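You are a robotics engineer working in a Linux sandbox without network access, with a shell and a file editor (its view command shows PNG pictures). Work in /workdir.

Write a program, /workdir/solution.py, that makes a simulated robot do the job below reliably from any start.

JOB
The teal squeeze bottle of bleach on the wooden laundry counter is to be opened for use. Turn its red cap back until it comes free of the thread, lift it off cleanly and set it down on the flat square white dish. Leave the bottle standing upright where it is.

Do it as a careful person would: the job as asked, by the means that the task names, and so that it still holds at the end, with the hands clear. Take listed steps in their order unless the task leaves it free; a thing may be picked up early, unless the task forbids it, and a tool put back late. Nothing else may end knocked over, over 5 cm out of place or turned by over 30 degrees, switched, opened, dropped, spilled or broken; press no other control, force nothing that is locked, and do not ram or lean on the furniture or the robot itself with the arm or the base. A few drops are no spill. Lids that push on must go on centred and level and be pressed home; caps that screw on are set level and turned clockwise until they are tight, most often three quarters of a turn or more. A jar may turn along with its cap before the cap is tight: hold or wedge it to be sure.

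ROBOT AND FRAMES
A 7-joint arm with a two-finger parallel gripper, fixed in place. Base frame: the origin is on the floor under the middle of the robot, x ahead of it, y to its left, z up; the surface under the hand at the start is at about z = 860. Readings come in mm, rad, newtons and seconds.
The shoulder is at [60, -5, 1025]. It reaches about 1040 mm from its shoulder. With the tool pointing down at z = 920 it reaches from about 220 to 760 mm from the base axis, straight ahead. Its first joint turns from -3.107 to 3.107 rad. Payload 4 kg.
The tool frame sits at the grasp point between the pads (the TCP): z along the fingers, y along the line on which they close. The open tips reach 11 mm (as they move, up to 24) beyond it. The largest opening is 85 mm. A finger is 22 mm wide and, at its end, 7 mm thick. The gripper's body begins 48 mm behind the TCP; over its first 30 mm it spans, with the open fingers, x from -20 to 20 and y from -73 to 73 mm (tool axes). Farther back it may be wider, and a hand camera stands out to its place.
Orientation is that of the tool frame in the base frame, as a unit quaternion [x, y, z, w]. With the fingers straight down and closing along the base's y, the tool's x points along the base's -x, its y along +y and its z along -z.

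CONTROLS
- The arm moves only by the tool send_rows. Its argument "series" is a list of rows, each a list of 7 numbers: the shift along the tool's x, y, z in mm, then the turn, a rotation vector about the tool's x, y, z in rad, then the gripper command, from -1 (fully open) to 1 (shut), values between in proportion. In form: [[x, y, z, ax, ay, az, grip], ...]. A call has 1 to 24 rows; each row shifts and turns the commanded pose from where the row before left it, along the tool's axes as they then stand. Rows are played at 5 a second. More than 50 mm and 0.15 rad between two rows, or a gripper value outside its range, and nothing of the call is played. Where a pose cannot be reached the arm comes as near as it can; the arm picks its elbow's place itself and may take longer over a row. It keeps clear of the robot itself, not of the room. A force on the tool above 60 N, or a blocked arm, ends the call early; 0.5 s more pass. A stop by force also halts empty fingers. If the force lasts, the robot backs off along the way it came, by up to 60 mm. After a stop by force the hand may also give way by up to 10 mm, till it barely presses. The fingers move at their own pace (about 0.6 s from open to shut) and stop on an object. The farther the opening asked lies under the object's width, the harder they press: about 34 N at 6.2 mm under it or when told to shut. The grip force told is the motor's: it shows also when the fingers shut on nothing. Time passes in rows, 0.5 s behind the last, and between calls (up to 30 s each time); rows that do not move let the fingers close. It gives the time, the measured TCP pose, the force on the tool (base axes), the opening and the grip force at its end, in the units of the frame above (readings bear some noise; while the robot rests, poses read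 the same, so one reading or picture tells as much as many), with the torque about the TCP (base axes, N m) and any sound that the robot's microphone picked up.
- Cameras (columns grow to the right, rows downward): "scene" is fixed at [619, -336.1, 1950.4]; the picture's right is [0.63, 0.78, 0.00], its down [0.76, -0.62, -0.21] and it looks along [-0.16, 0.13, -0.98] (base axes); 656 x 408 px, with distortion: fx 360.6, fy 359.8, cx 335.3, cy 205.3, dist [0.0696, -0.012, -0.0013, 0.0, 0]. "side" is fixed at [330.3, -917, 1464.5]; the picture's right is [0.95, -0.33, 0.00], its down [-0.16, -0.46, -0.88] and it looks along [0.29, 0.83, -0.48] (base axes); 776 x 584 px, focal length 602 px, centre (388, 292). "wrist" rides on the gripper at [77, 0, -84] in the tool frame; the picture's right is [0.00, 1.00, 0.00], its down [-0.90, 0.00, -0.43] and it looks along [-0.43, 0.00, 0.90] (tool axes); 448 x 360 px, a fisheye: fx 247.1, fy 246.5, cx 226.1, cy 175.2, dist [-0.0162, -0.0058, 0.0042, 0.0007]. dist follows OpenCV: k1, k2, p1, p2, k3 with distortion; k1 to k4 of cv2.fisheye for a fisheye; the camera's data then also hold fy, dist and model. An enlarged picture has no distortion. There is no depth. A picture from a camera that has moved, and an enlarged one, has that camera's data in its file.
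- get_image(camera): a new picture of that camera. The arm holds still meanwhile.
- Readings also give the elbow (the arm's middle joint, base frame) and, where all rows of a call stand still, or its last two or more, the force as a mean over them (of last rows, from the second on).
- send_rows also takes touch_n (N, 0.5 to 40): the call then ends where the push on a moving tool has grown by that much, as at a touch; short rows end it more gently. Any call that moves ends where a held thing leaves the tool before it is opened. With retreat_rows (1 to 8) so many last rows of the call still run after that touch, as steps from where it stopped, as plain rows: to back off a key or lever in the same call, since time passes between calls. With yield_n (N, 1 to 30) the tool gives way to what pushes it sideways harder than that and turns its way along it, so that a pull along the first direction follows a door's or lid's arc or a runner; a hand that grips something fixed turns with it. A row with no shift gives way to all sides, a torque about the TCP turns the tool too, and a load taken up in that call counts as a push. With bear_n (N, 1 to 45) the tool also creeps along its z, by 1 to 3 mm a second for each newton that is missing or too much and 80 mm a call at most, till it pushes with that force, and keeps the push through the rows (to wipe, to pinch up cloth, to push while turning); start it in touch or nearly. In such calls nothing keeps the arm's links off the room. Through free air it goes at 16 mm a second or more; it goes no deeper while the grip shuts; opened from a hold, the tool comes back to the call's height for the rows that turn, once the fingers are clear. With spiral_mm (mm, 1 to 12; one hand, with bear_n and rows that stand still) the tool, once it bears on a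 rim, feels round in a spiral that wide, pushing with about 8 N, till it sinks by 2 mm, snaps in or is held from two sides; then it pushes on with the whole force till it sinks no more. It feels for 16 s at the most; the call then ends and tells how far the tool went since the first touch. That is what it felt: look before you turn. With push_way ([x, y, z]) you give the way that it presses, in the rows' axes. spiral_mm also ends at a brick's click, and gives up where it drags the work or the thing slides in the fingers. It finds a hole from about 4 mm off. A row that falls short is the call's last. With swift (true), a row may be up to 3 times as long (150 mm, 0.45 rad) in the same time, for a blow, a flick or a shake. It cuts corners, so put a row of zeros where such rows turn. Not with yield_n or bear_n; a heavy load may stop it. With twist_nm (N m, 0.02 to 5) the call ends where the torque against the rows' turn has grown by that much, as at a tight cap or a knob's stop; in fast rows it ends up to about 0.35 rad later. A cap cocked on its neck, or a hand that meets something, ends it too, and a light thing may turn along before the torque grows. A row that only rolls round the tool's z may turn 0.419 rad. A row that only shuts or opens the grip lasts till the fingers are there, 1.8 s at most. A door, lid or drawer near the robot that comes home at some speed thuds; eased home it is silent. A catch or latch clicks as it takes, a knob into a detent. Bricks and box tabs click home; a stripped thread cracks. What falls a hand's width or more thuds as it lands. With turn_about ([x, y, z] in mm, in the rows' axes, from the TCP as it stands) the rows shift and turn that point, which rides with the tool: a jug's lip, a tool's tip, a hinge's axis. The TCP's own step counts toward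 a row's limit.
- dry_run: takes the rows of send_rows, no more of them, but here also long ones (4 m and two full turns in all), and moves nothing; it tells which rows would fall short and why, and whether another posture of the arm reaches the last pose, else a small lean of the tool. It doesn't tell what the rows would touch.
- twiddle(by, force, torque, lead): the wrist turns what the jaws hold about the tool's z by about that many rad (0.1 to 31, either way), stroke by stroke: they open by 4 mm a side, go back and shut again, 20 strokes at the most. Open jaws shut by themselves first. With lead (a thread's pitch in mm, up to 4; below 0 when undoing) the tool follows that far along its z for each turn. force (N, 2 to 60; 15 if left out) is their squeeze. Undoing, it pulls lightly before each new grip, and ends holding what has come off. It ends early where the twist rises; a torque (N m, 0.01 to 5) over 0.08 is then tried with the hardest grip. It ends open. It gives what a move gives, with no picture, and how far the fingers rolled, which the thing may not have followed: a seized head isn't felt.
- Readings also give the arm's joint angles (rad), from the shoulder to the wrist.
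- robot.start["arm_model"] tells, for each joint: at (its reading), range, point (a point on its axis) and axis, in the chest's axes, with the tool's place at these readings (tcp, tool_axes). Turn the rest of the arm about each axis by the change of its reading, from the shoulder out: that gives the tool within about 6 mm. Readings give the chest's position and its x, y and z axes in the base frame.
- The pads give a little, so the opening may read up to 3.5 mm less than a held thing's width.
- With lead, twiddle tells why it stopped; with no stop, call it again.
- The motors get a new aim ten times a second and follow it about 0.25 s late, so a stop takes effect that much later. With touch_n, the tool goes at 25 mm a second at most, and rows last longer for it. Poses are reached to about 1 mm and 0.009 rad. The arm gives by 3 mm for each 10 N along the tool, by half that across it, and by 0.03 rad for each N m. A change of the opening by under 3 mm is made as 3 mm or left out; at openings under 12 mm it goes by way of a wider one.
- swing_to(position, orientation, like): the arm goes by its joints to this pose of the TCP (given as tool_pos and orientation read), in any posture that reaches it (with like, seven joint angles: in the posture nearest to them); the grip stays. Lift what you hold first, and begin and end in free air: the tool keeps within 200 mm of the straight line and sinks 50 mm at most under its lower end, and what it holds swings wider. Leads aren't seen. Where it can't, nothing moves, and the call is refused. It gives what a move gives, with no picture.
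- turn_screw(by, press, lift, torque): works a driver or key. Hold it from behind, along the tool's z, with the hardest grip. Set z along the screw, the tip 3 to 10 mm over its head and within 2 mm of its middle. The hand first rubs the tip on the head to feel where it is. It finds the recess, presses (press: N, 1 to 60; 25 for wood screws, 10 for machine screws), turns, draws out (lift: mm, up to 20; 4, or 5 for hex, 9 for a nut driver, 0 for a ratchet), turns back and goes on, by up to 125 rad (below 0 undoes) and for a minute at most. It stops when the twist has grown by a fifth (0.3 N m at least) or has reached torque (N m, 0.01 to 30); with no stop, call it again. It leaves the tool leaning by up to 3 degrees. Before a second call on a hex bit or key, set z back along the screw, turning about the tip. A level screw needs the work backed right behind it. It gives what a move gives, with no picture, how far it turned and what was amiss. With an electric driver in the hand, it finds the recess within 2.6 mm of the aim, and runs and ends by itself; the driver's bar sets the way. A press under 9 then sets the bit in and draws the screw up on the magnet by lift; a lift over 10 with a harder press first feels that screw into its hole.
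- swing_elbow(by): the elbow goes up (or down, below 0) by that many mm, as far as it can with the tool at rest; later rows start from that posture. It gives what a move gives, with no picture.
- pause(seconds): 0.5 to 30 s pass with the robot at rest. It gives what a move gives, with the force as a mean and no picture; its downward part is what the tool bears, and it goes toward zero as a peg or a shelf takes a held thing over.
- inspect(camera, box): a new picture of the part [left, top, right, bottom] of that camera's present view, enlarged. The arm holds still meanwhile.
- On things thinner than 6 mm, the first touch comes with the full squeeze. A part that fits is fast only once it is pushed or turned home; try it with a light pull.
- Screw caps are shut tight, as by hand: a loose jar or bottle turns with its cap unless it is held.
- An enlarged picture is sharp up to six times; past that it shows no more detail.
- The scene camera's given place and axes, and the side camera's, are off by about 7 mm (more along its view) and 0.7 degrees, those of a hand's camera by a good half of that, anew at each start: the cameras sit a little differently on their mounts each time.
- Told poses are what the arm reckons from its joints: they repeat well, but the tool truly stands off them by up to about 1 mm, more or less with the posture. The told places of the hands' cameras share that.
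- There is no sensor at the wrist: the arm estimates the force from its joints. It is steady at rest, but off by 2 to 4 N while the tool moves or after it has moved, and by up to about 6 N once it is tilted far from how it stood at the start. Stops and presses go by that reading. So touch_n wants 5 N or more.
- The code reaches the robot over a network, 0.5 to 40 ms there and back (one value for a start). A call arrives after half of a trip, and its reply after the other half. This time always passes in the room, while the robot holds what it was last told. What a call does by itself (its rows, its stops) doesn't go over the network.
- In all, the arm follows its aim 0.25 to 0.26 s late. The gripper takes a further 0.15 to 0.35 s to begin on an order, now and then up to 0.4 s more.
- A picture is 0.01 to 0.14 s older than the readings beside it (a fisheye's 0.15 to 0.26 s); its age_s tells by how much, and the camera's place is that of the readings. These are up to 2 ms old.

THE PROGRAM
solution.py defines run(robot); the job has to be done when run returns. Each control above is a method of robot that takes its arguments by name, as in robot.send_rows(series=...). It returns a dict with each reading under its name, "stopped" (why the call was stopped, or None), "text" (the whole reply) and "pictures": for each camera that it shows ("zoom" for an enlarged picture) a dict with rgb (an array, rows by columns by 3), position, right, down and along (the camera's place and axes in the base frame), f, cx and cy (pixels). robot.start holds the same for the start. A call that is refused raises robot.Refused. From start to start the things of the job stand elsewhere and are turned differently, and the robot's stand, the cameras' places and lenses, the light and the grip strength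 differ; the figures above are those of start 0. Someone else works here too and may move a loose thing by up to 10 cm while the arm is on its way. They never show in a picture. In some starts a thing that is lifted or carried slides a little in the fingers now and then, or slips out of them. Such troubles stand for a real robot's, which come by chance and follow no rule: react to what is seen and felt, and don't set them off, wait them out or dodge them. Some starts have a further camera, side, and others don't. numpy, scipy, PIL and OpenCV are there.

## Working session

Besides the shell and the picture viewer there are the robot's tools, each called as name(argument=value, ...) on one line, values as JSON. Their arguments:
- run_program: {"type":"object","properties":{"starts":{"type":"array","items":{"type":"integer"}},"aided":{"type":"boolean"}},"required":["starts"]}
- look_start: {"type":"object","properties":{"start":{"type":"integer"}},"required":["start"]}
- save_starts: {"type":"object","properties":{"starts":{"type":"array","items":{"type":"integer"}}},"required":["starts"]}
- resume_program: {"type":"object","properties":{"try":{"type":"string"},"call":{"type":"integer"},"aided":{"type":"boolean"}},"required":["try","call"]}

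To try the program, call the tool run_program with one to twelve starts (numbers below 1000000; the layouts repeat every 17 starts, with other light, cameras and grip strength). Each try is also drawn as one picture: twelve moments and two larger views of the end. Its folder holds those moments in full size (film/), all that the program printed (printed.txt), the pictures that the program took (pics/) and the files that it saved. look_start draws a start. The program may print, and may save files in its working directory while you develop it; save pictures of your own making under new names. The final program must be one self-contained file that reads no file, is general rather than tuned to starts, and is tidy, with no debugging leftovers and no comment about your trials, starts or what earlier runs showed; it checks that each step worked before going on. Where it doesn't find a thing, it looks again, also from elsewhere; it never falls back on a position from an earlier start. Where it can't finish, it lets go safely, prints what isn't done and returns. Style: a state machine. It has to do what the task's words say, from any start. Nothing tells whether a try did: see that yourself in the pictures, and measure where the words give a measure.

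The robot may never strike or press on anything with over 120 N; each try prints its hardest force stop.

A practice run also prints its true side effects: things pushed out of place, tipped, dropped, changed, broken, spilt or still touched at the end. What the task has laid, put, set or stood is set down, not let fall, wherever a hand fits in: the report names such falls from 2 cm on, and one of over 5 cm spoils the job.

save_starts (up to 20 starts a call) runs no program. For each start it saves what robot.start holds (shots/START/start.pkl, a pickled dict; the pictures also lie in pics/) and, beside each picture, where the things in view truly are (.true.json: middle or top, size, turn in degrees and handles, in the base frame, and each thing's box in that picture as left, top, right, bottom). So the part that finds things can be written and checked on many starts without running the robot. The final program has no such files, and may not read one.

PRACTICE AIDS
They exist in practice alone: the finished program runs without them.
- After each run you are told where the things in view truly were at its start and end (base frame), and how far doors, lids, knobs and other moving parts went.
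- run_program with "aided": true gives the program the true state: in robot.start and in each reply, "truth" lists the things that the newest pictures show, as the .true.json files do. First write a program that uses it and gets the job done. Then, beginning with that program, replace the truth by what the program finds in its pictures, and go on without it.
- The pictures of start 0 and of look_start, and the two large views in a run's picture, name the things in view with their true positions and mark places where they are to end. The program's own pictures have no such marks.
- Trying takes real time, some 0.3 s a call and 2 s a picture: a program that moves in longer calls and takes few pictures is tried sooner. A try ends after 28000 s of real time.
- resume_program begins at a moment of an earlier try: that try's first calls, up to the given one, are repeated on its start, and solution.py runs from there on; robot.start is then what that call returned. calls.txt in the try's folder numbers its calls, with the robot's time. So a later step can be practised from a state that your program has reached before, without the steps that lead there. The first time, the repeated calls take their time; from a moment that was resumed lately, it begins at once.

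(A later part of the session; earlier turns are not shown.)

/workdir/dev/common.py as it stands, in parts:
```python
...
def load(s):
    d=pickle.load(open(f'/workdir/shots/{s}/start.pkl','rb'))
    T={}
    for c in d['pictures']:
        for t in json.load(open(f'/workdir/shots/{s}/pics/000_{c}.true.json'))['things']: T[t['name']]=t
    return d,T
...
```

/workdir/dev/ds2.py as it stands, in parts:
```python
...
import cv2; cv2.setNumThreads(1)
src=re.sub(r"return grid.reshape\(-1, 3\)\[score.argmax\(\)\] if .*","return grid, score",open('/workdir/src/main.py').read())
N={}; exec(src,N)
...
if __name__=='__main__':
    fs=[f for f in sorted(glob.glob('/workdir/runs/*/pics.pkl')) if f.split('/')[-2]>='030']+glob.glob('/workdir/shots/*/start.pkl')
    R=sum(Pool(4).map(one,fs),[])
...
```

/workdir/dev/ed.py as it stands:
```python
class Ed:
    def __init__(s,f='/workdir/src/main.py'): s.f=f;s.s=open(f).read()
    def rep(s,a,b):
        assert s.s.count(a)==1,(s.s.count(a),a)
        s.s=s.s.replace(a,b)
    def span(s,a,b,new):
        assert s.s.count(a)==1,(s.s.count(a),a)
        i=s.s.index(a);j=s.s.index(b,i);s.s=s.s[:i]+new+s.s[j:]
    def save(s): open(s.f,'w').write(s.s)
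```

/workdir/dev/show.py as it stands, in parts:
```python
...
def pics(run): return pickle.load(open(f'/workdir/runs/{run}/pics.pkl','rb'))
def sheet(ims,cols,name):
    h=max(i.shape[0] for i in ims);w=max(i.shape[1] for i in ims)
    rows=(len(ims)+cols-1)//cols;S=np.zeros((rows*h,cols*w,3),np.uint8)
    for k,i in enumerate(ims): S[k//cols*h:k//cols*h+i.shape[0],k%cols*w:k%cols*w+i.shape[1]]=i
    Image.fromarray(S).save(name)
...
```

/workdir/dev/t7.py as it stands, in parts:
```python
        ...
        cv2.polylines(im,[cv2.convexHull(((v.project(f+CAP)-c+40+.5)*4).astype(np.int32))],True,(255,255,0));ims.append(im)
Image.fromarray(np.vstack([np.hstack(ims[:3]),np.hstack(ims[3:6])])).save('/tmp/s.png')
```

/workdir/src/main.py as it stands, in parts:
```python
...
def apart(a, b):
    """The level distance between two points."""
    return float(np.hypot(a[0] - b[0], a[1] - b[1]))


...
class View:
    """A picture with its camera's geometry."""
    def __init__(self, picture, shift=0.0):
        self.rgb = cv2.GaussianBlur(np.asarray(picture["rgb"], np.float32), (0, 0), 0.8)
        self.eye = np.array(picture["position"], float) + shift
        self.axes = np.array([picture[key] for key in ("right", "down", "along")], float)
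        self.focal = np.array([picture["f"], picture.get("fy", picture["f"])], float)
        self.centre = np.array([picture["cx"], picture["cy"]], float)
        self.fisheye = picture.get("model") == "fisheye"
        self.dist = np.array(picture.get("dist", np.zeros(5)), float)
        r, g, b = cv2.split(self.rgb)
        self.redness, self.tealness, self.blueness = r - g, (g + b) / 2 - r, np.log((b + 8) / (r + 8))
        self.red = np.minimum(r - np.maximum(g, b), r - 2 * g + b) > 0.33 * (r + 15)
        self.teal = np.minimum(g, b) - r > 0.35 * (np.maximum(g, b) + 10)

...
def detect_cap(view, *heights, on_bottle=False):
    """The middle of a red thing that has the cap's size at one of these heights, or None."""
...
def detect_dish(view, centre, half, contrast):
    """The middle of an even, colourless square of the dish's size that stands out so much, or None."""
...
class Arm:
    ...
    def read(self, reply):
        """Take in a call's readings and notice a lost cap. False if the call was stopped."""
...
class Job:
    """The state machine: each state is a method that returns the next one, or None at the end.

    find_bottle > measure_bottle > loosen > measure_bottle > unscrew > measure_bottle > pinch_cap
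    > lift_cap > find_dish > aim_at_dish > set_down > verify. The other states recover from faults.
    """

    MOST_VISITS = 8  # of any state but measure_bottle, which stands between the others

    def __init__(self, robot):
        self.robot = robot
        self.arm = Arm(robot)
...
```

View /workdir/runs/047_start105/film.png

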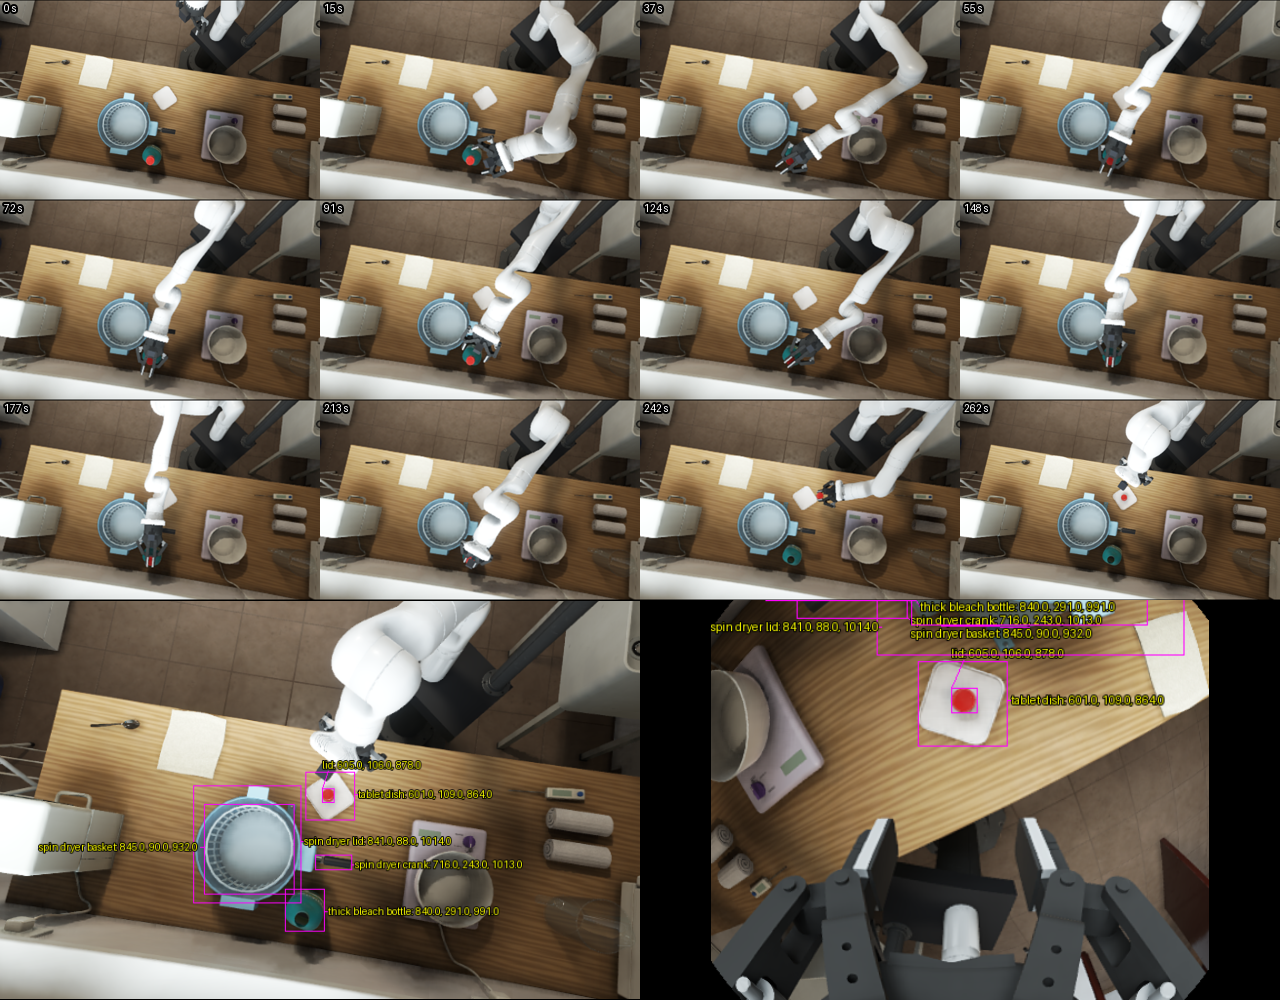

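run_program(starts=[5010,20005,77007,300014,654329,850010,123456,999999,4242,31337,2023,2026])

```text
start 5010: the program ran to its end; ended at 261 s after 124 calls; force stops 0; side effects: none; picture: runs/048_start5010/film.png
truly, at the start (base frame, mm): thick bleach bottle middle [748.0, 297.0, 991.0], turned -112.0 degrees; tablet dish middle [474.0, 59.0, 864.0], turned -124.0 degrees; hand spa dial middle [269.0, 457.0, 897.0], turned to 0.0 degrees (shut 0.0, open 120.0); hand spa middle [370.0, 485.0, 915.0], turned -46.0 degrees
truly, at the end (base frame, mm): thick bleach bottle middle [748.0, 297.0, 991.0], turned -111.0 degrees; tablet dish middle [474.0, 59.0, 864.0], turned -124.0 degrees; lid middle [473.0, 57.0, 878.0], turned -148.0 degrees; spin dryer crank middle [594.0, 268.0, 1013.0], turned to 0.0 degrees (shut 0.0, open 360.0); spin dryer lid middle [728.0, 121.0, 1014.0], turned to -0.0 degrees (shut 0.0, open 95.0); spin dryer basket middle [731.0, 123.0, 932.0], turned to 0.0 degrees (shut 0.0, open 360.0)
truly, parts that move: hand spa dial turns from 0 (shut) to 120 (open) degrees: 0 at the start, 0 to 0 on the way, 0 at the end; spin dryer crank turns from 0 (shut) to 360 (open) degrees: 0 at the start, 0 to 0 on the way, 0 at the end; spin dryer lid turns from 0 (shut) to 95 (open) degrees: -0 at the start, -0 to -0 on the way, -0 at the end; spin dryer basket turns from 0 (shut) to 360 (open) degrees: 0 at the start, 0 to 0 on the way, 0 at the end
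Done: the cap lies on the dish and the bottle stands open in its place.

start 20005: the program ran to its end; ended at 246 s after 115 calls; force stops 0; side effects: none; picture: runs/048_start20005/film.png
truly, at the start (base frame, mm): thick bleach bottle middle [570.0, -445.0, 991.0], turned -126.0 degrees; tablet dish middle [378.0, -195.0, 864.0], turned 52.0 degrees; spin dryer lid middle [328.0, -523.0, 1014.0], turned to -0.0 degrees (shut 0.0, open 95.0); spin dryer crank middle [464.0, -378.0, 1013.0], turned to 0.0 degrees (shut 0.0, open 360.0); spin dryer basket middle [331.0, -526.0, 932.0], turned to 0.0 degrees (shut 0.0, open 360.0); terry cloth middle [-24.0, -526.0, 863.0], its own corners [[-14.0, -647.0, 866.0], [95.0, -533.0, 863.0], [-32.0, -410.0, 864.0], [-141.0, -524.0, 863.0]], 100% lying open
truly, at the end (base frame, mm): thick bleach bottle middle [569.0, -444.0, 991.0], turned -124.0 degrees; tablet dish middle [378.0, -195.0, 864.0], turned 52.0 degrees; spin dryer crank middle [464.0, -378.0, 1013.0], turned to 0.0 degrees (shut 0.0, open 360.0); lid middle [378.0, -198.0, 878.0], turned -132.0 degrees; spin dryer lid middle [328.0, -523.0, 1014.0], turned to -0.0 degrees (shut 0.0, open 95.0); hand spa dial middle [628.0, -39.0, 897.0], turned to 0.0 degrees (shut 0.0, open 120.0); spin dryer basket middle [331.0, -526.0, 932.0], turned to 0.0 degrees (shut 0.0, open 360.0); hand spa middle [663.0, -139.0, 915.0], turned -132.0 degrees
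truly, parts that move: spin dryer lid turns from 0 (shut) to 95 (open) degrees: -0 at the start, -0 to -0 on the way, -0 at the end; spin dryer crank turns from 0 (shut) to 360 (open) degrees: 0 at the start, 0 to 0 on the way, 0 at the end; spin dryer basket turns from 0 (shut) to 360 (open) degrees: 0 at the start, 0 to 0 on the way, 0 at the end; hand spa dial turns from 0 (shut) to 120 (open) degrees: 0 at the start, 0 to 0 on the way, 0 at the end
Done: the cap lies on the dish and the bottle stands open in its place.

start 77007: the program ran to its end; ended at 185 s after 86 calls; force stops 0; side effects: none; picture: runs/048_start77007/film.png
truly, at the start (base frame, mm): thick bleach bottle middle [460.0, 302.0, 991.0], turned -119.0 degrees; tablet dish middle [501.0, 68.0, 864.0], turned -124.0 degrees; lid middle [460.0, 302.0, 1112.0], turned -119.0 degrees; hand spa dial middle [289.0, 473.0, 897.0], turned to 0.0 degrees (shut 0.0, open 120.0); bath thermometer middle [26.0, 476.0, 868.0], turned -36.0 degrees; thermometer button middle [-41.0, 526.0, 878.0], slid to -0.0 (shut 0.0, open 3.0); rolled face cloth middle [13.0, 582.0, 886.0]
truly, at the end (base frame, mm): thick bleach bottle middle [460.0, 302.0, 991.0], turned -119.0 degrees; tablet dish middle [501.0, 68.0, 864.0], turned -124.0 degrees; lid middle [500.0, 75.0, 878.0], turned 18.0 degrees; spin dryer crank middle [630.0, 314.0, 1013.0], turned to 0.0 degrees (shut 0.0, open 360.0); spin dryer lid middle [777.0, 180.0, 1014.0], turned to -0.0 degrees (shut 0.0, open 95.0); spin dryer basket middle [780.0, 183.0, 932.0], turned to 0.0 degrees (shut 0.0, open 360.0)
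truly, parts that move: hand spa dial turns from 0 (shut) to 120 (open) degrees: 0 at the start, 0 to 0 on the way, 0 at the end; thermometer button slides from 0 (shut) to 3 (open) mm: -0 at the start, -0 to -0 on the way, -0 at the end; spin dryer crank turns from 0 (shut) to 360 (open) degrees: 0 at the start, 0 to 0 on the way, 0 at the end; spin dryer lid turns from 0 (shut) to 95 (open) degrees: -0 at the start, -0 to -0 on the way, -0 at the end; spin dryer basket turns from 0 (shut) to 360 (open) degrees: 0 at the start, 0 to 0 on the way, 0 at the end
Done: the cap lies on the dish and the bottle stands open in its place.

start 300014: the program ran to its end; ended at 201 s after 95 calls; force stops 0; side effects: none; picture: runs/048_start300014/film.png
truly, at the start (base frame, mm): thick bleach bottle middle [484.0, 282.0, 991.0], turned 129.0 degrees; tablet dish middle [506.0, 117.0, 864.0], turned 125.0 degrees; lid middle [484.0, 282.0, 1112.0], turned 129.0 degrees; spin dryer crank middle [647.0, 222.0, 1013.0], turned to 0.0 degrees (shut 0.0, open 360.0)
truly, at the end (base frame, mm): thick bleach bottle middle [484.0, 283.0, 991.0], turned 129.0 degrees; tablet dish middle [506.0, 117.0, 864.0], turned 125.0 degrees; spin dryer crank middle [647.0, 222.0, 1013.0], turned to 0.0 degrees (shut 0.0, open 360.0); lid middle [506.0, 117.0, 878.0], turned 1.0 degrees; spin dryer lid middle [767.0, 63.0, 1014.0], turned to -0.0 degrees (shut 0.0, open 95.0); spin dryer basket middle [770.0, 66.0, 932.0], turned to 0.0 degrees (shut 0.0, open 360.0)
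truly, parts that move: spin dryer crank turns from 0 (shut) to 360 (open) degrees: 0 at the start, 0 to 0 on the way, 0 at the end; hand spa dial turns from 0 (shut) to 120 (open) degrees: 0 at the start, 0 to 0 on the way, 0 at the end; spin dryer lid turns from 0 (shut) to 95 (open) degrees: -0 at the start, -0 to -0 on the way, -0 at the end; spin dryer basket turns from 0 (shut) to 360 (open) degrees: 0 at the start, 0 to 0 on the way, 0 at the end
Done: the cap lies on the dish and the bottle stands open in its place.

start 654329: the program ran to its end; ended at 191 s after 89 calls; force stops 0; side effects: none; picture: runs/048_start654329/film.png
truly, at the start (base frame, mm): thick bleach bottle middle [381.0, 222.0, 991.0], turned 46.0 degrees; tablet dish middle [569.0, 30.0, 864.0], turned 138.0 degrees; lid middle [381.0, 222.0, 1112.0], turned 46.0 degrees; spin dryer crank middle [637.0, 287.0, 1013.0], turned to 0.0 degrees (shut 0.0, open 360.0); hand spa dial middle [311.0, 473.0, 897.0], turned to 0.0 degrees (shut 0.0, open 120.0)
truly, at the end (base frame, mm): thick bleach bottle middle [381.0, 223.0, 991.0], turned 48.0 degrees; tablet dish middle [569.0, 30.0, 864.0], turned 138.0 degrees; lid middle [563.0, 28.0, 878.0], turned -84.0 degrees; spin dryer lid middle [773.0, 141.0, 1014.0], turned to -0.0 degrees (shut 0.0, open 95.0); spin dryer crank middle [637.0, 287.0, 1013.0], turned to 0.0 degrees (shut 0.0, open 360.0); spin dryer basket middle [776.0, 144.0, 932.0], turned to 0.0 degrees (shut 0.0, open 360.0)
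truly, parts that move: spin dryer crank turns from 0 (shut) to 360 (open) degrees: 0 at the start, 0 to 0 on the way, 0 at the end; hand spa dial turns from 0 (shut) to 120 (open) degrees: 0 at the start, 0 to 0 on the way, 0 at the end; spin dryer lid turns from 0 (shut) to 95 (open) degrees: -0 at the start, -0 to -0 on the way, -0 at the end; spin dryer basket turns from 0 (shut) to 360 (open) degrees: 0 at the start, 0 to 0 on the way, 0 at the end; laundry top drawer slides from 0 (shut) to 380 (open) mm: 0 at the start, 0 to 0 on the way, 0 at the end
Done: the cap lies on the dish and the bottle stands open in its place.

start 850010: the program ran to its end; ended at 182 s after 85 calls; force stops 0; side effects: none; picture: runs/048_start850010/film.png
truly, at the start (base frame, mm): thick bleach bottle middle [318.0, 382.0, 991.0], turned -56.0 degrees; tablet dish middle [79.0, 340.0, 864.0], turned -51.0 degrees; lid middle [318.0, 382.0, 1112.0], turned -56.0 degrees; spin dryer crank middle [293.0, 619.0, 1013.0], turned to 0.0 degrees (shut 0.0, open 360.0); hand spa dial middle [-71.0, 524.0, 897.0], turned to 0.0 degrees (shut 0.0, open 120.0); hand spa middle [-18.0, 615.0, 915.0], turned -2.0 degrees
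truly, at the end (base frame, mm): thick bleach bottle middle [318.0, 383.0, 991.0], turned -55.0 degrees; tablet dish middle [79.0, 340.0, 864.0], turned -51.0 degrees; lid middle [81.0, 339.0, 878.0], turned -84.0 degrees; hand spa dial middle [-71.0, 524.0, 897.0], turned to 0.0 degrees (shut 0.0, open 120.0); spin dryer crank middle [293.0, 619.0, 1013.0], turned to 0.0 degrees (shut 0.0, open 360.0); hand spa middle [-18.0, 615.0, 915.0], turned -2.0 degrees
truly, parts that move: spin dryer crank turns from 0 (shut) to 360 (open) degrees: 0 at the start, 0 to 0 on the way, 0 at the end; hand spa dial turns from 0 (shut) to 120 (open) degrees: 0 at the start, 0 to 0 on the way, 0 at the end; spin dryer lid turns from 0 (shut) to 95 (open) degrees: -0 at the start, -0 to -0 on the way, -0 at the end; spin dryer basket turns from 0 (shut) to 360 (open) degrees: 0 at the start, 0 to 0 on the way, 0 at the end; thermometer button slides from 0 (shut) to 3 (open) mm: -0 at the start, -0 to -0 on the way, -0 at the end; laundry cupboard right door turns from 0 (shut) to 95 (open) degrees: 0 at the start, 0 to 0 on the way, 0 at the end
Done: the cap lies on the dish and the bottle stands open in its place.

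start 123456: the program ran to its end; ended at 259 s after 122 calls; force stops 0; side effects: none; picture: runs/048_start123456/film.png
truly, at the start (base frame, mm): thick bleach bottle middle [392.0, -769.0, 991.0], turned 59.0 degrees; tablet dish middle [74.0, -543.0, 864.0], turned -19.0 degrees
truly, at the end (base frame, mm): thick bleach bottle middle [392.0, -769.0, 991.0], turned 61.0 degrees; tablet dish middle [74.0, -543.0, 864.0], turned -19.0 degrees; lid middle [74.0, -546.0, 878.0], turned 18.0 degrees; spin dryer crank middle [300.0, -627.0, 1013.0], turned to 0.0 degrees (shut 0.0, open 360.0); spin dryer lid middle [163.0, -772.0, 1014.0], turned to -0.0 degrees (shut 0.0, open 95.0); spin dryer basket middle [166.0, -774.0, 932.0], turned to 0.0 degrees (shut 0.0, open 360.0)
truly, parts that move: spin dryer crank turns from 0 (shut) to 360 (open) degrees: 0 at the start, 0 to 0 on the way, 0 at the end; spin dryer lid turns from 0 (shut) to 95 (open) degrees: -0 at the start, -0 to -0 on the way, -0 at the end; spin dryer basket turns from 0 (shut) to 360 (open) degrees: 0 at the start, 0 to 0 on the way, 0 at the end; hand spa dial turns from 0 (shut) to 120 (open) degrees: 0 at the start, 0 to 0 on the way, 0 at the end
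Done: the cap lies on the dish and the bottle stands open in its place.

start 999999: the program ran to its end; ended at 253 s after 114 calls; force stops 0; side effects: none; picture: runs/048_start999999/film.png
truly, at the start (base frame, mm): thick bleach bottle middle [662.0, 431.0, 991.0], turned 99.0 degrees; tablet dish middle [425.0, 113.0, 864.0], turned 28.0 degrees; hand spa dial middle [329.0, 430.0, 897.0], turned to 0.0 degrees (shut 0.0, open 120.0); bath thermometer middle [68.0, 465.0, 868.0], turned -43.0 degrees; rolled face cloth middle [68.0, 572.0, 886.0]; thermometer button middle [7.0, 523.0, 878.0], slid to -0.0 (shut 0.0, open 3.0)
truly, at the end (base frame, mm): thick bleach bottle middle [660.0, 432.0, 991.0], turned 105.0 degrees; tablet dish middle [425.0, 113.0, 864.0], turned 28.0 degrees; lid middle [425.0, 114.0, 878.0], turned 68.0 degrees; spin dryer crank middle [648.0, 232.0, 1013.0], turned to 0.0 degrees (shut 0.0, open 360.0); spin dryer lid middle [778.0, 81.0, 1014.0], turned to -0.0 degrees (shut 0.0, open 95.0); hand spa dial middle [329.0, 430.0, 897.0], turned to 0.0 degrees (shut 0.0, open 120.0)
truly, parts that move: hand spa dial turns from 0 (shut) to 120 (open) degrees: 0 at the start, 0 to 0 on the way, 0 at the end; thermometer button slides from 0 (shut) to 3 (open) mm: -0 at the start, -0 to -0 on the way, -0 at the end; spin dryer crank turns from 0 (shut) to 360 (open) degrees: 0 at the start, 0 to 0 on the way, 0 at the end; spin dryer lid turns from 0 (shut) to 95 (open) degrees: -0 at the start, -0 to -0 on the way, -0 at the end; spin dryer basket turns from 0 (shut) to 360 (open) degrees: 0 at the start, 0 to 0 on the way, 0 at the end
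Done: the cap lies on the dish and the bottle stands open in its place.

start 4242: the program ran to its end; ended at 258 s after 121 calls; force stops 0; side effects: none; picture: runs/048_start4242/film.png
truly, at the start (base frame, mm): thick bleach bottle middle [655.0, 453.0, 991.0], turned 65.0 degrees; tablet dish middle [491.0, 28.0, 864.0], turned -18.0 degrees; bath thermometer middle [33.0, 504.0, 868.0], turned -40.0 degrees; thermometer button middle [-32.0, 558.0, 878.0], slid to -0.0 (shut 0.0, open 3.0); hand spa dial middle [295.0, 482.0, 897.0], turned to 0.0 degrees (shut 0.0, open 120.0); rolled face cloth middle [26.0, 610.0, 886.0]
truly, at the end (base frame, mm): thick bleach bottle middle [655.0, 453.0, 991.0], turned 68.0 degrees; tablet dish middle [491.0, 28.0, 864.0], turned -18.0 degrees; lid middle [493.0, 28.0, 878.0], turned 15.0 degrees; spin dryer crank middle [624.0, 300.0, 1013.0], turned to 0.0 degrees (shut 0.0, open 360.0); spin dryer lid middle [761.0, 156.0, 1014.0], turned to -0.0 degrees (shut 0.0, open 95.0); spin dryer basket middle [764.0, 159.0, 932.0], turned to 0.0 degrees (shut 0.0, open 360.0)
truly, parts that move: thermometer button slides from 0 (shut) to 3 (open) mm: -0 at the start, -0 to -0 on the way, -0 at the end; hand spa dial turns from 0 (shut) to 120 (open) degrees: 0 at the start, 0 to 0 on the way, 0 at the end; spin dryer crank turns from 0 (shut) to 360 (open) degrees: 0 at the start, 0 to 0 on the way, 0 at the end; spin dryer lid turns from 0 (shut) to 95 (open) degrees: -0 at the start, -0 to -0 on the way, -0 at the end; spin dryer basket turns from 0 (shut) to 360 (open) degrees: 0 at the start, 0 to 0 on the way, 0 at the end
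Done: the cap lies on the dish and the bottle stands open in its place.

start 31337: the program ran to its end; ended at 193 s after 89 calls; force stops 0; side effects: none; picture: runs/048_start31337/film.png
truly, at the start (base frame, mm): thick bleach bottle middle [521.0, 177.0, 991.0], turned 91.0 degrees; tablet dish middle [316.0, 228.0, 864.0], turned -146.0 degrees; lid middle [521.0, 177.0, 1112.0], turned 91.0 degrees; spin dryer crank middle [639.0, 325.0, 1013.0], turned to 0.0 degrees (shut 0.0, open 360.0); hand spa dial middle [299.0, 485.0, 897.0], turned to 0.0 degrees (shut 0.0, open 120.0)
truly, at the end (base frame, mm): thick bleach bottle middle [521.0, 178.0, 991.0], turned 93.0 degrees; tablet dish middle [316.0, 228.0, 864.0], turned -146.0 degrees; lid middle [323.0, 228.0, 878.0], turned 47.0 degrees; spin dryer crank middle [639.0, 325.0, 1013.0], turned to 0.0 degrees (shut 0.0, open 360.0); hand spa dial middle [299.0, 485.0, 897.0], turned to 0.0 degrees (shut 0.0, open 120.0); hand spa middle [397.0, 521.0, 915.0], turned -42.0 degrees
truly, parts that move: spin dryer crank turns from 0 (shut) to 360 (open) degrees: 0 at the start, 0 to 0 on the way, 0 at the end; hand spa dial turns from 0 (shut) to 120 (open) degrees: 0 at the start, 0 to 0 on the way, 0 at the end; spin dryer lid turns from 0 (shut) to 95 (open) degrees: -0 at the start, -0 to -0 on the way, -0 at the end; spin dryer basket turns from 0 (shut) to 360 (open) degrees: 0 at the start, 0 to 0 on the way, 0 at the end; laundry cupboard right door turns from 0 (shut) to 95 (open) degrees: 0 at the start, 0 to 0 on the way, 0 at the end
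Done: the cap lies on the dish and the bottle stands open in its place.

start 2023: the program ran to its end; ended at 266 s after 124 calls; force stops 0; side effects: none; picture: runs/048_start2023/film.png
truly, at the start (base frame, mm): thick bleach bottle middle [744.0, -331.0, 991.0], turned -45.0 degrees; tablet dish middle [321.0, -342.0, 864.0], turned 3.0 degrees; spin dryer crank middle [599.0, -305.0, 1013.0], turned to 0.0 degrees (shut 0.0, open 360.0)
truly, at the end (base frame, mm): thick bleach bottle middle [744.0, -330.0, 991.0], turned -43.0 degrees; tablet dish middle [321.0, -342.0, 864.0], turned 3.0 degrees; lid middle [319.0, -343.0, 878.0], turned -77.0 degrees; spin dryer crank middle [599.0, -305.0, 1013.0], turned to 0.0 degrees (shut 0.0, open 360.0); spin dryer lid middle [577.0, -502.0, 1014.0], turned to -0.0 degrees (shut 0.0, open 95.0); spin dryer basket middle [581.0, -503.0, 932.0], turned to 0.0 degrees (shut 0.0, open 360.0)
truly, parts that move: spin dryer crank turns from 0 (shut) to 360 (open) degrees: 0 at the start, 0 to 0 on the way, 0 at the end; spin dryer lid turns from 0 (shut) to 95 (open) degrees: -0 at the start, -0 to -0 on the way, -0 at the end; spin dryer basket turns from 0 (shut) to 360 (open) degrees: 0 at the start, 0 to 0 on the way, 0 at the end; hand spa dial turns from 0 (shut) to 120 (open) degrees: 0 at the start, 0 to 0 on the way, 0 at the end; laundry top drawer slides from 0 (shut) to 380 (open) mm: 0 at the start, 0 to 0 on the way, 0 at the end
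Done: the cap lies on the dish and the bottle stands open in its place.

start 2026: the program ran to its end; ended at 260 s after 121 calls; force stops 0; side effects: none; picture: runs/048_start2026/film.png
truly, at the start (base frame, mm): thick bleach bottle middle [841.0, 290.0, 991.0], turned -69.0 degrees; tablet dish middle [601.0, 109.0, 864.0], turned 83.0 degrees; hand spa dial middle [404.0, 451.0, 897.0], turned to 0.0 degrees (shut 0.0, open 120.0); bath thermometer middle [144.0, 495.0, 868.0], turned -45.0 degrees; thermometer button middle [85.0, 554.0, 878.0], slid to -0.0 (shut 0.0, open 3.0)
truly, at the end (base frame, mm): thick bleach bottle middle [841.0, 291.0, 991.0], turned -65.0 degrees; tablet dish middle [601.0, 108.0, 864.0], turned 83.0 degrees; spin dryer crank middle [716.0, 243.0, 1013.0], turned to 0.0 degrees (shut 0.0, open 360.0); lid middle [602.0, 109.0, 878.0], turned -89.0 degrees; spin dryer lid middle [841.0, 88.0, 1014.0], turned to -0.0 degrees (shut 0.0, open 95.0); spin dryer basket middle [845.0, 90.0, 932.0], turned to 0.0 degrees (shut 0.0, open 360.0)
truly, parts that move: hand spa dial turns from 0 (shut) to 120 (open) degrees: 0 at the start, 0 to 0 on the way, 0 at the end; thermometer button slides from 0 (shut) to 3 (open) mm: -0 at the start, -0 to -0 on the way, -0 at the end; spin dryer crank turns from 0 (shut) to 360 (open) degrees: 0 at the start, 0 to 0 on the way, 0 at the end; spin dryer lid turns from 0 (shut) to 95 (open) degrees: -0 at the start, -0 to -0 on the way, -0 at the end; spin dryer basket turns from 0 (shut) to 360 (open) degrees: 0 at the start, 0 to 0 on the way, 0 at the end
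Done: the cap lies on the dish and the bottle stands open in its place.
```

```bash
cd /workdir && ls runs/048_start5010/pics | grep png | tr '\n' ' '; echo; head -5 runs/048_start5010/calls.txt | cut -c1-200; python - <<'P'
import glob,sys,numpy as np,cv2
sys.path.insert(0,'dev'); import show
from PIL import Image
ims=[]
for r in sorted(glob.glob('runs/04[78]_*')):
    P=sorted(glob.glob(r+'/pics/*.png')); seq=''.join({'wrist':'w','scene':'S','side':'D'}[p.split('_')[-1][:-4]] for p in P)
    print(r[5:],seq)
    W=[p for p in P if 'wrist' in p]
    im=np.array(Image.open(W[-2]).convert('RGB'))[70:320,110:340].copy(); cv2.putText(im,r.split('start')[1],(3,14),0,0.5,(0,255,0),1); ims.append(im)
show.sheet(ims,6,'/tmp/s.png')
P
```

```text
000_scene.png 000_side.png 000_wrist.png 001_scene.png 005_wrist.png 007_wrist.png 010_wrist.png 013_wrist.png 016_wrist.png 018_wrist.png 023_wrist.png 057_wrist.png 059_wrist.png 061_wrist.png 067_wrist.png 118_wrist.png 121_wrist.png 123_wrist.png 128_wrist.png 136_scene.png 139_wrist.png 143_wrist.png 154_wrist.png 155_scene.png 
1 0.1 s get_image
2 6.2 s swing_to
3 8.7 s send_rows
4 8.7 s get_image
5 11.0 s send_rows
047_start102 SDwSwwwwwwwwwwwwSwwwS
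047_start103 SDwSwwwwwwwwwwwwSwwwS
047_start104 SDwSwwwwwwwwwwwwSwwwS
047_start105 SDwSwwwwwwwwwwwwSDwwwS
047_start106 SDwSwwwwwwwwwwwwSwwwS
047_start107 SDwSwwwwwwwwwwwwSwwwSD
047_start108 SDwSwwwwwwwwwwwwwwwSwwwS
047_start109 SDwSwwwwwwwwwwwwSwwwS
047_start110 SDwSwwwwwwwwwwwwwwwSwwwS
047_start111 SDwSwwwwwwwwwwwwSwwwS
047_start112 SDwSwwwwwwwwwwwwSwwwS
047_start113 SDwSwwwwwwwwwwwwSwwwS
048_start123456 SDwSwwwwwwwwwwwwwwwSwwwS
048_start20005 SDwSwwwwwwwwwwwwSwwwS
048_start2023 SDwSwwwwwwwwwwwwwwwSwwwS
048_start2026 SDwSwwwwwwwwwwwwwwwSwwwS
048_start300014 SDwSwwwwwwwwwwwwwwwSwwwS
048_start31337 SDwSwwwwwwwwwwwwSDwwwS
048_start4242 SDwSwwwwwwwwwwwwwwwSwwwS
048_start5010 SDwSwwwwwwwwwwwwwwwSwwwS
048_start654329 SDwSwwwwwwwwwwwwSwwwS
048_start77007 SDwSwwwwwwwwwwwwSwwwS
048_start850010 SDwSwwwwwwwwwwwwSwwwS
048_start999999 SDwSwwwwwwwwwwwwSwwwS
```

View /tmp/s.png

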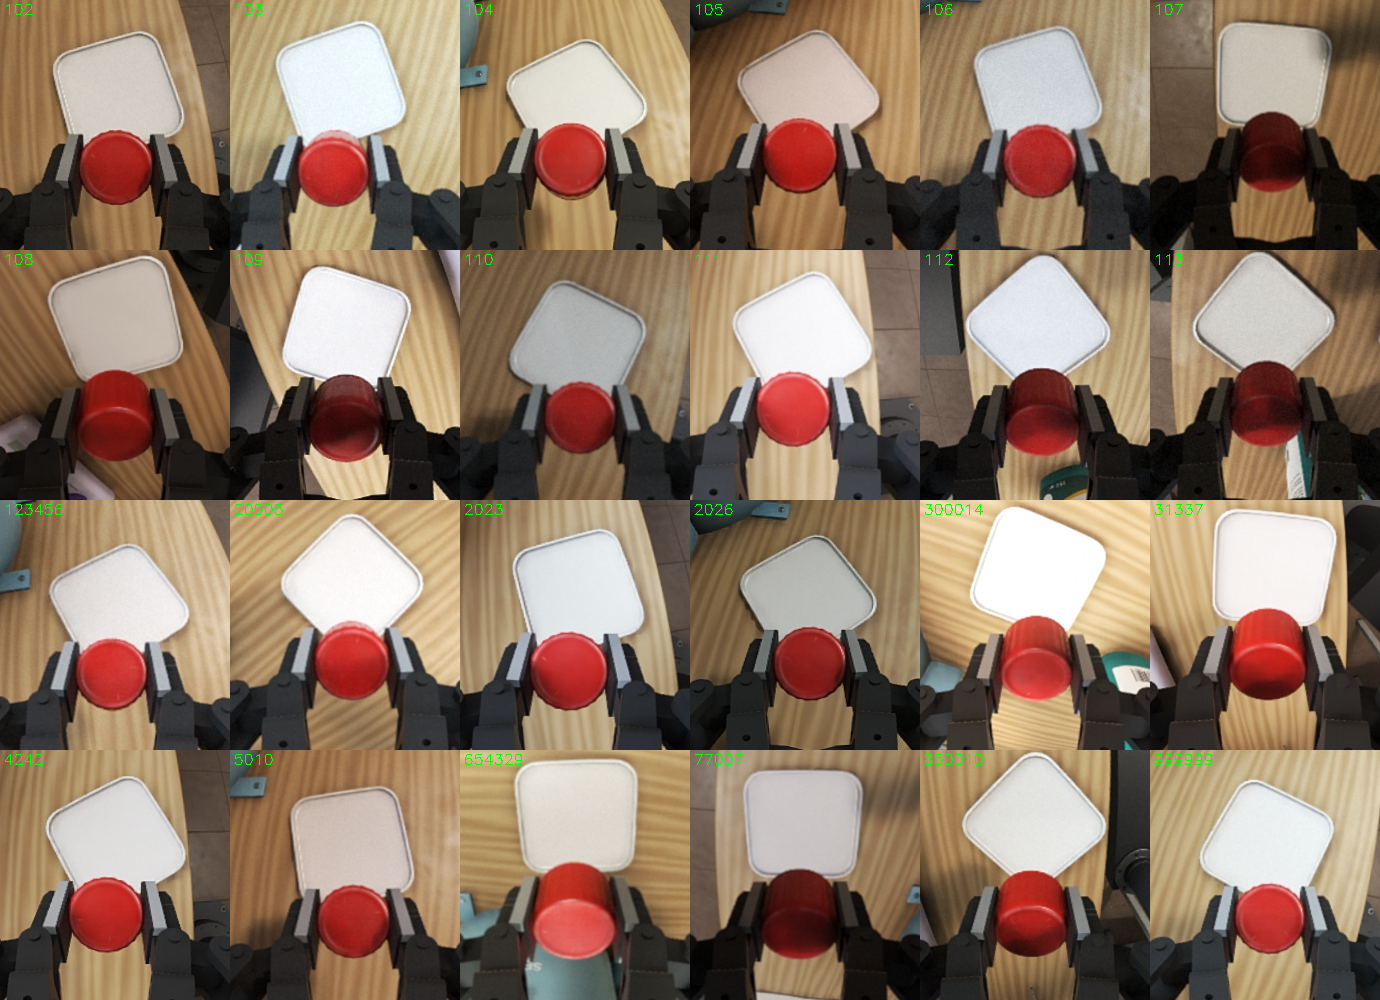

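save_starts(starts=[700,701,702,703,704,705,706,707,708,709,710,711,712,713,714,715,716,717,718,719])

```text
shots/700: start.pkl, pics/000_scene.true.json, pics/000_wrist.true.json, pics/000_side.true.json
shots/701: start.pkl, pics/000_scene.true.json, pics/000_wrist.true.json, pics/000_side.true.json
shots/702: start.pkl, pics/000_scene.true.json, pics/000_wrist.true.json, pics/000_side.true.json
shots/703: start.pkl, pics/000_scene.true.json, pics/000_wrist.true.json, pics/000_side.true.json
shots/704: start.pkl, pics/000_scene.true.json, pics/000_wrist.true.json, pics/000_side.true.json
shots/705: start.pkl, pics/000_scene.true.json, pics/000_wrist.true.json, pics/000_side.true.json
shots/706: start.pkl, pics/000_scene.true.json, pics/000_wrist.true.json, pics/000_side.true.json
shots/707: start.pkl, pics/000_scene.true.json, pics/000_wrist.true.json, pics/000_side.true.json
shots/708: start.pkl, pics/000_scene.true.json, pics/000_wrist.true.json, pics/000_side.true.json
shots/709: start.pkl, pics/000_scene.true.json, pics/000_wrist.true.json, pics/000_side.true.json
shots/710: start.pkl, pics/000_scene.true.json, pics/000_wrist.true.json, pics/000_side.true.json
shots/711: start.pkl, pics/000_scene.true.json, pics/000_wrist.true.json, pics/000_side.true.json
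shots/712: start.pkl, pics/000_scene.true.json, pics/000_wrist.true.json, pics/000_side.true.json
shots/713: start.pkl, pics/000_scene.true.json, pics/000_wrist.true.json, pics/000_side.true.json
shots/714: start.pkl, pics/000_scene.true.json, pics/000_wrist.true.json, pics/000_side.true.json
shots/715: start.pkl, pics/000_scene.true.json, pics/000_wrist.true.json, pics/000_side.true.json
shots/716: start.pkl, pics/000_scene.true.json, pics/000_wrist.true.json, pics/000_side.true.json
shots/717: start.pkl, pics/000_scene.true.json, pics/000_wrist.true.json, pics/000_side.true.json
shots/718: start.pkl, pics/000_scene.true.json, pics/000_wrist.true.json, pics/000_side.true.json
shots/719: start.pkl, pics/000_scene.true.json, pics/000_wrist.true.json, pics/000_side.true.json
```

save_starts(starts=[720,721,722,723,724,725,726,727,728,729,730,731,732,733,734,735,736,737,738,739])

```text
shots/720: start.pkl, pics/000_scene.true.json, pics/000_wrist.true.json, pics/000_side.true.json
shots/721: start.pkl, pics/000_scene.true.json, pics/000_wrist.true.json, pics/000_side.true.json
shots/722: start.pkl, pics/000_scene.true.json, pics/000_wrist.true.json, pics/000_side.true.json
shots/723: start.pkl, pics/000_scene.true.json, pics/000_wrist.true.json, pics/000_side.true.json
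shots/724: start.pkl, pics/000_scene.true.json, pics/000_wrist.true.json, pics/000_side.true.json
shots/725: start.pkl, pics/000_scene.true.json, pics/000_wrist.true.json, pics/000_side.true.json
shots/726: start.pkl, pics/000_scene.true.json, pics/000_wrist.true.json, pics/000_side.true.json
shots/727: start.pkl, pics/000_scene.true.json, pics/000_wrist.true.json, pics/000_side.true.json
shots/728: start.pkl, pics/000_scene.true.json, pics/000_wrist.true.json, pics/000_side.true.json
shots/729: start.pkl, pics/000_scene.true.json, pics/000_wrist.true.json, pics/000_side.true.json
shots/730: start.pkl, pics/000_scene.true.json, pics/000_wrist.true.json, pics/000_side.true.json
shots/731: start.pkl, pics/000_scene.true.json, pics/000_wrist.true.json, pics/000_side.true.json
shots/732: start.pkl, pics/000_scene.true.json, pics/000_wrist.true.json, pics/000_side.true.json
shots/733: start.pkl, pics/000_scene.true.json, pics/000_wrist.true.json, pics/000_side.true.json
shots/734: start.pkl, pics/000_scene.true.json, pics/000_wrist.true.json, pics/000_side.true.json
shots/735: start.pkl, pics/000_scene.true.json, pics/000_wrist.true.json, pics/000_side.true.json
shots/736: start.pkl, pics/000_scene.true.json, pics/000_wrist.true.json, pics/000_side.true.json
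shots/737: start.pkl, pics/000_scene.true.json, pics/000_wrist.true.json, pics/000_side.true.json
shots/738: start.pkl, pics/000_scene.true.json, pics/000_wrist.true.json, pics/000_side.true.json
shots/739: start.pkl, pics/000_scene.true.json, pics/000_wrist.true.json, pics/000_side.true.json
```

save_starts(starts=[740,741,742,743,744,745,746,747,748,749,750,751,752,753,754,755,756,757,758,78])

```text
shots/740: start.pkl, pics/000_scene.true.json, pics/000_wrist.true.json, pics/000_side.true.json
shots/741: start.pkl, pics/000_scene.true.json, pics/000_wrist.true.json, pics/000_side.true.json
shots/742: start.pkl, pics/000_scene.true.json, pics/000_wrist.true.json, pics/000_side.true.json
shots/743: start.pkl, pics/000_scene.true.json, pics/000_wrist.true.json, pics/000_side.true.json
shots/744: start.pkl, pics/000_scene.true.json, pics/000_wrist.true.json, pics/000_side.true.json
shots/745: start.pkl, pics/000_scene.true.json, pics/000_wrist.true.json, pics/000_side.true.json
shots/746: start.pkl, pics/000_scene.true.json, pics/000_wrist.true.json, pics/000_side.true.json
shots/747: start.pkl, pics/000_scene.true.json, pics/000_wrist.true.json, pics/000_side.true.json
shots/748: start.pkl, pics/000_scene.true.json, pics/000_wrist.true.json, pics/000_side.true.json
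shots/749: start.pkl, pics/000_scene.true.json, pics/000_wrist.true.json, pics/000_side.true.json
shots/750: start.pkl, pics/000_scene.true.json, pics/000_wrist.true.json, pics/000_side.true.json
shots/751: start.pkl, pics/000_scene.true.json, pics/000_wrist.true.json, pics/000_side.true.json
shots/752: start.pkl, pics/000_scene.true.json, pics/000_wrist.true.json, pics/000_side.true.json
shots/753: start.pkl, pics/000_scene.true.json, pics/000_wrist.true.json, pics/000_side.true.json
shots/754: start.pkl, pics/000_scene.true.json, pics/000_wrist.true.json, pics/000_side.true.json
shots/755: start.pkl, pics/000_scene.true.json, pics/000_wrist.true.json, pics/000_side.true.json
shots/756: start.pkl, pics/000_scene.true.json, pics/000_wrist.true.json, pics/000_side.true.json
shots/757: start.pkl, pics/000_scene.true.json, pics/000_wrist.true.json, pics/000_side.true.json
shots/758: start.pkl, pics/000_scene.true.json, pics/000_wrist.true.json, pics/000_side.true.json
shots/78: start.pkl, pics/000_scene.true.json, pics/000_wrist.true.json, pics/000_side.true.json
```

```bash
cd /workdir && cat > dev/vs.py <<'P'
import sys,glob,pickle,json,numpy as np,cv2
from multiprocessing import Pool
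sys.path.insert(0,'/workdir/src'); import main as M
cv2.setNumThreads(1)
def one(s):
    S=pickle.load(open(f'/workdir/shots/{s}/start.pkl','rb')); T={}
    for j in glob.glob(f'/workdir/shots/{s}/pics/*.true.json'):
        J=json.load(open(j)); J=J if isinstance(J,list) else J.get('things',J)
        for t in J:
            if isinstance(t,dict) and 'centre' in t: T[t['name']]=np.array(t['centre'])
    b,d=T['thick bleach bottle'],T['tablet dish']; o=[]
    if 'side' not in S['pictures']: o.append('noside')
    for cam in('scene','side'):
        if cam not in S['pictures']: continue
        v=M.View(S['pictures'][cam]); m=M.detect_cap(v,1112,on_bottle=True)
        if m is None or M.apart(m,b)>(35 if cam=='scene' else 110): o.append((cam,'cap',None if m is None else round(M.apart(m,b))))
        if cam=='scene':
            m=M.detect_dish(v,np.array([260,0,0]),860,0.2)
            if m is None or M.apart(m,d)>40: o.append((cam,'dish',None if m is None else round(M.apart(m,d))))
    return s,o
if __name__=='__main__':
    for s,o in Pool(2).map(one,[78]+list(range(700,759))):
        if o: print(s,s%17,o)
P
time python dev/vs.py; python - <<'P'
import glob,sys,numpy as np
sys.path.insert(0,'dev'); import show
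from PIL import Image
show.sheet([np.array(Image.open(sorted(glob.glob(f'runs/{r}/pics/*scene.png'))[2]).convert('RGB')) for r in('047_start105','048_start31337')],2,'/tmp/s.png')
P
```

```text
78 10 [('scene', 'cap', None)]
real	2m14.843s
user	4m8.481s
sys	0m2.573s
```

View /tmp/s.png

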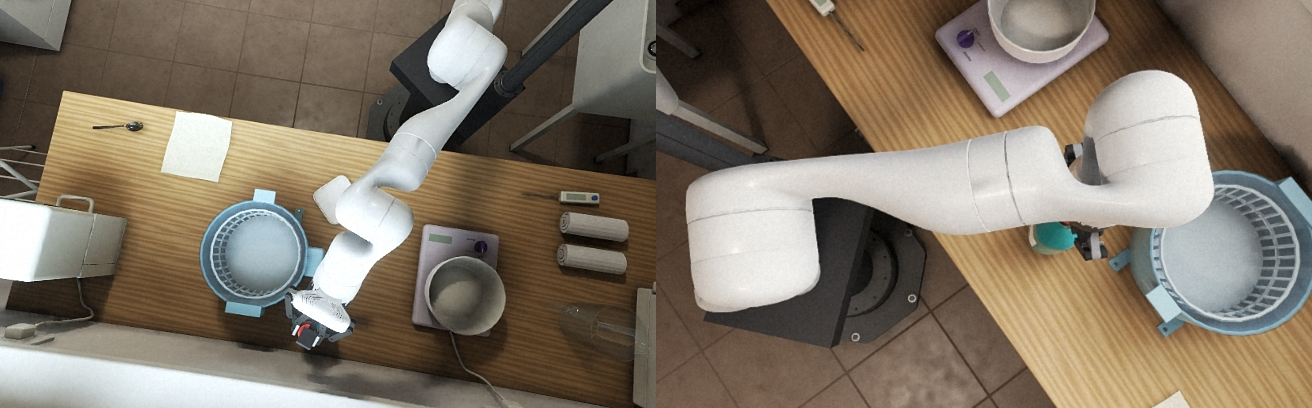

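```bash
cd /workdir && cat > dev/ex.py <<'P'
import sys,glob,pickle,json,numpy as np,cv2
from multiprocessing import Pool
from collections import Counter
cv2.setNumThreads(1)
src=open('/workdir/src/main.py').read()
V={}
for k,t in(('old','0.33 * (r + 15)'),('c60','np.minimum(0.33 * (r + 15), 60)'),('c50','np.minimum(0.33 * (r + 15), 50)')):
    V[k]={}; exec(src.replace('0.33 * (r + 15)',t),V[k])
def one(f):
    C=Counter()
    if f.endswith('start.pkl'):
        S=pickle.load(open(f,'rb')); T={}
        for j in glob.glob(f[:-9]+'pics/*.true.json'):
            J=json.load(open(j)); J=J if isinstance(J,list) else J.get('things',J)
            for t in J:
                if isinstance(t,dict) and 'centre' in t: T[t['name']]=t
        P=[(c,S['pictures'][c],T) for c in('scene','side')]
    else: P=[('wrist',p,T) for n,st,cam,p,T in pickle.load(open(f,'rb')) if cam=='wrist' and st in('measure_bottle','loosen','pinch_cap')]; P=P[:4]+P[-1:]
    for cam,p,T in P:
        b=T['thick bleach bottle']['centre']; C[cam,'n']+=1
        for g in(0.6,1,1.25,1.5):
            q=dict(p,rgb=np.clip(np.array(p['rgb'],float)*g,0,255))
            for k,N in V.items():
                m=N['detect_cap'](N['View'](q),1112,on_bottle=True)
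                if m is None or N['apart'](m,b)>{'wrist':14,'scene':35,'side':110}[cam]: C[cam,g,k]+=1
    return C
if __name__=='__main__':
    fs=[f for f in sorted(glob.glob('/workdir/runs/*/pics.pkl')) if f.split('/')[-2]>='034']+glob.glob('/workdir/shots/*/start.pkl')
    C=sum(Pool(2).map(one,fs),Counter())
    for cam in('wrist','scene','side'):
        print(cam,C[cam,'n'],{g:[C[cam,g,k] for k in V] for g in(0.6,1,1.25,1.5)})
P
time python dev/ex.py
```

```text
wrist 185 {0.6: [4, 4, 4], 1: [3, 3, 3], 1.25: [2, 2, 2], 1.5: [5, 2, 2]}
scene 137 {0.6: [1, 1, 1], 1: [1, 0, 0], 1.25: [1, 1, 1], 1.5: [2, 1, 1]}
side 137 {0.6: [1, 1, 1], 1: [0, 0, 0], 1.25: [0, 0, 0], 1.5: [0, 0, 0]}
real	0m12.200s
user	0m21.659s
sys	0m1.554s
```

```bash
cd /workdir && python - <<'P'
import sys,glob,pickle,numpy as np
sys.path.insert(0,'dev')
from ed import Ed
old={}; exec(open('src/main.py').read(),old)
e=Ed(); e.rep('> 0.33 * (r + 15)','> np.minimum(0.33 * (r + 15), 60)'); e.save()
new={}; exec(open('src/main.py').read(),new)
n=0;worst=0
for f in sorted(glob.glob('runs/*/pics.pkl')):
    if f.split('/')[-2]<'034': continue
    for k,st,cam,p,T in pickle.load(open(f,'rb')):
        if cam!='wrist': continue
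        if st in('measure_bottle','loosen','pinch_cap','unscrew'):
            R=[]
            for N in(old,new):
                v=N['View'](p); m=N['detect_cap'](v,1112,on_bottle=True); R.append(None if m is None else N['fit_cap'](v,m)[0])
            b=T['thick bleach bottle']['centre']
        elif st=='verify' and 'lid' in T:
            R=[N['detect_cap'](N['View'](p),878) for N in(old,new)]; b=T['lid']['centre']
        else: continue
        n+=1; d=[None if r is None else round(old['apart'](r,b),1) for r in R]
        if None in d or max(d)>11.5: print(f[5:-9],k,st,d)
        if None not in d: worst=max(worst,old['apart'](*R))
print(n,'pictures; largest old/new difference',round(worst,2))
P
cp src/main.py solution.py
```

```text
034_start19 122 unscrew [12.9, 12.9]
041_start53 12 loosen [None, None]
041_start55 4 measure_bottle [None, None]
041_start60 46 unscrew [None, None]
046_start10 111 verify [12.8, 12.5]
046_start2 23 measure_bottle [None, None]
609 pictures; largest old/new difference 0.62
```

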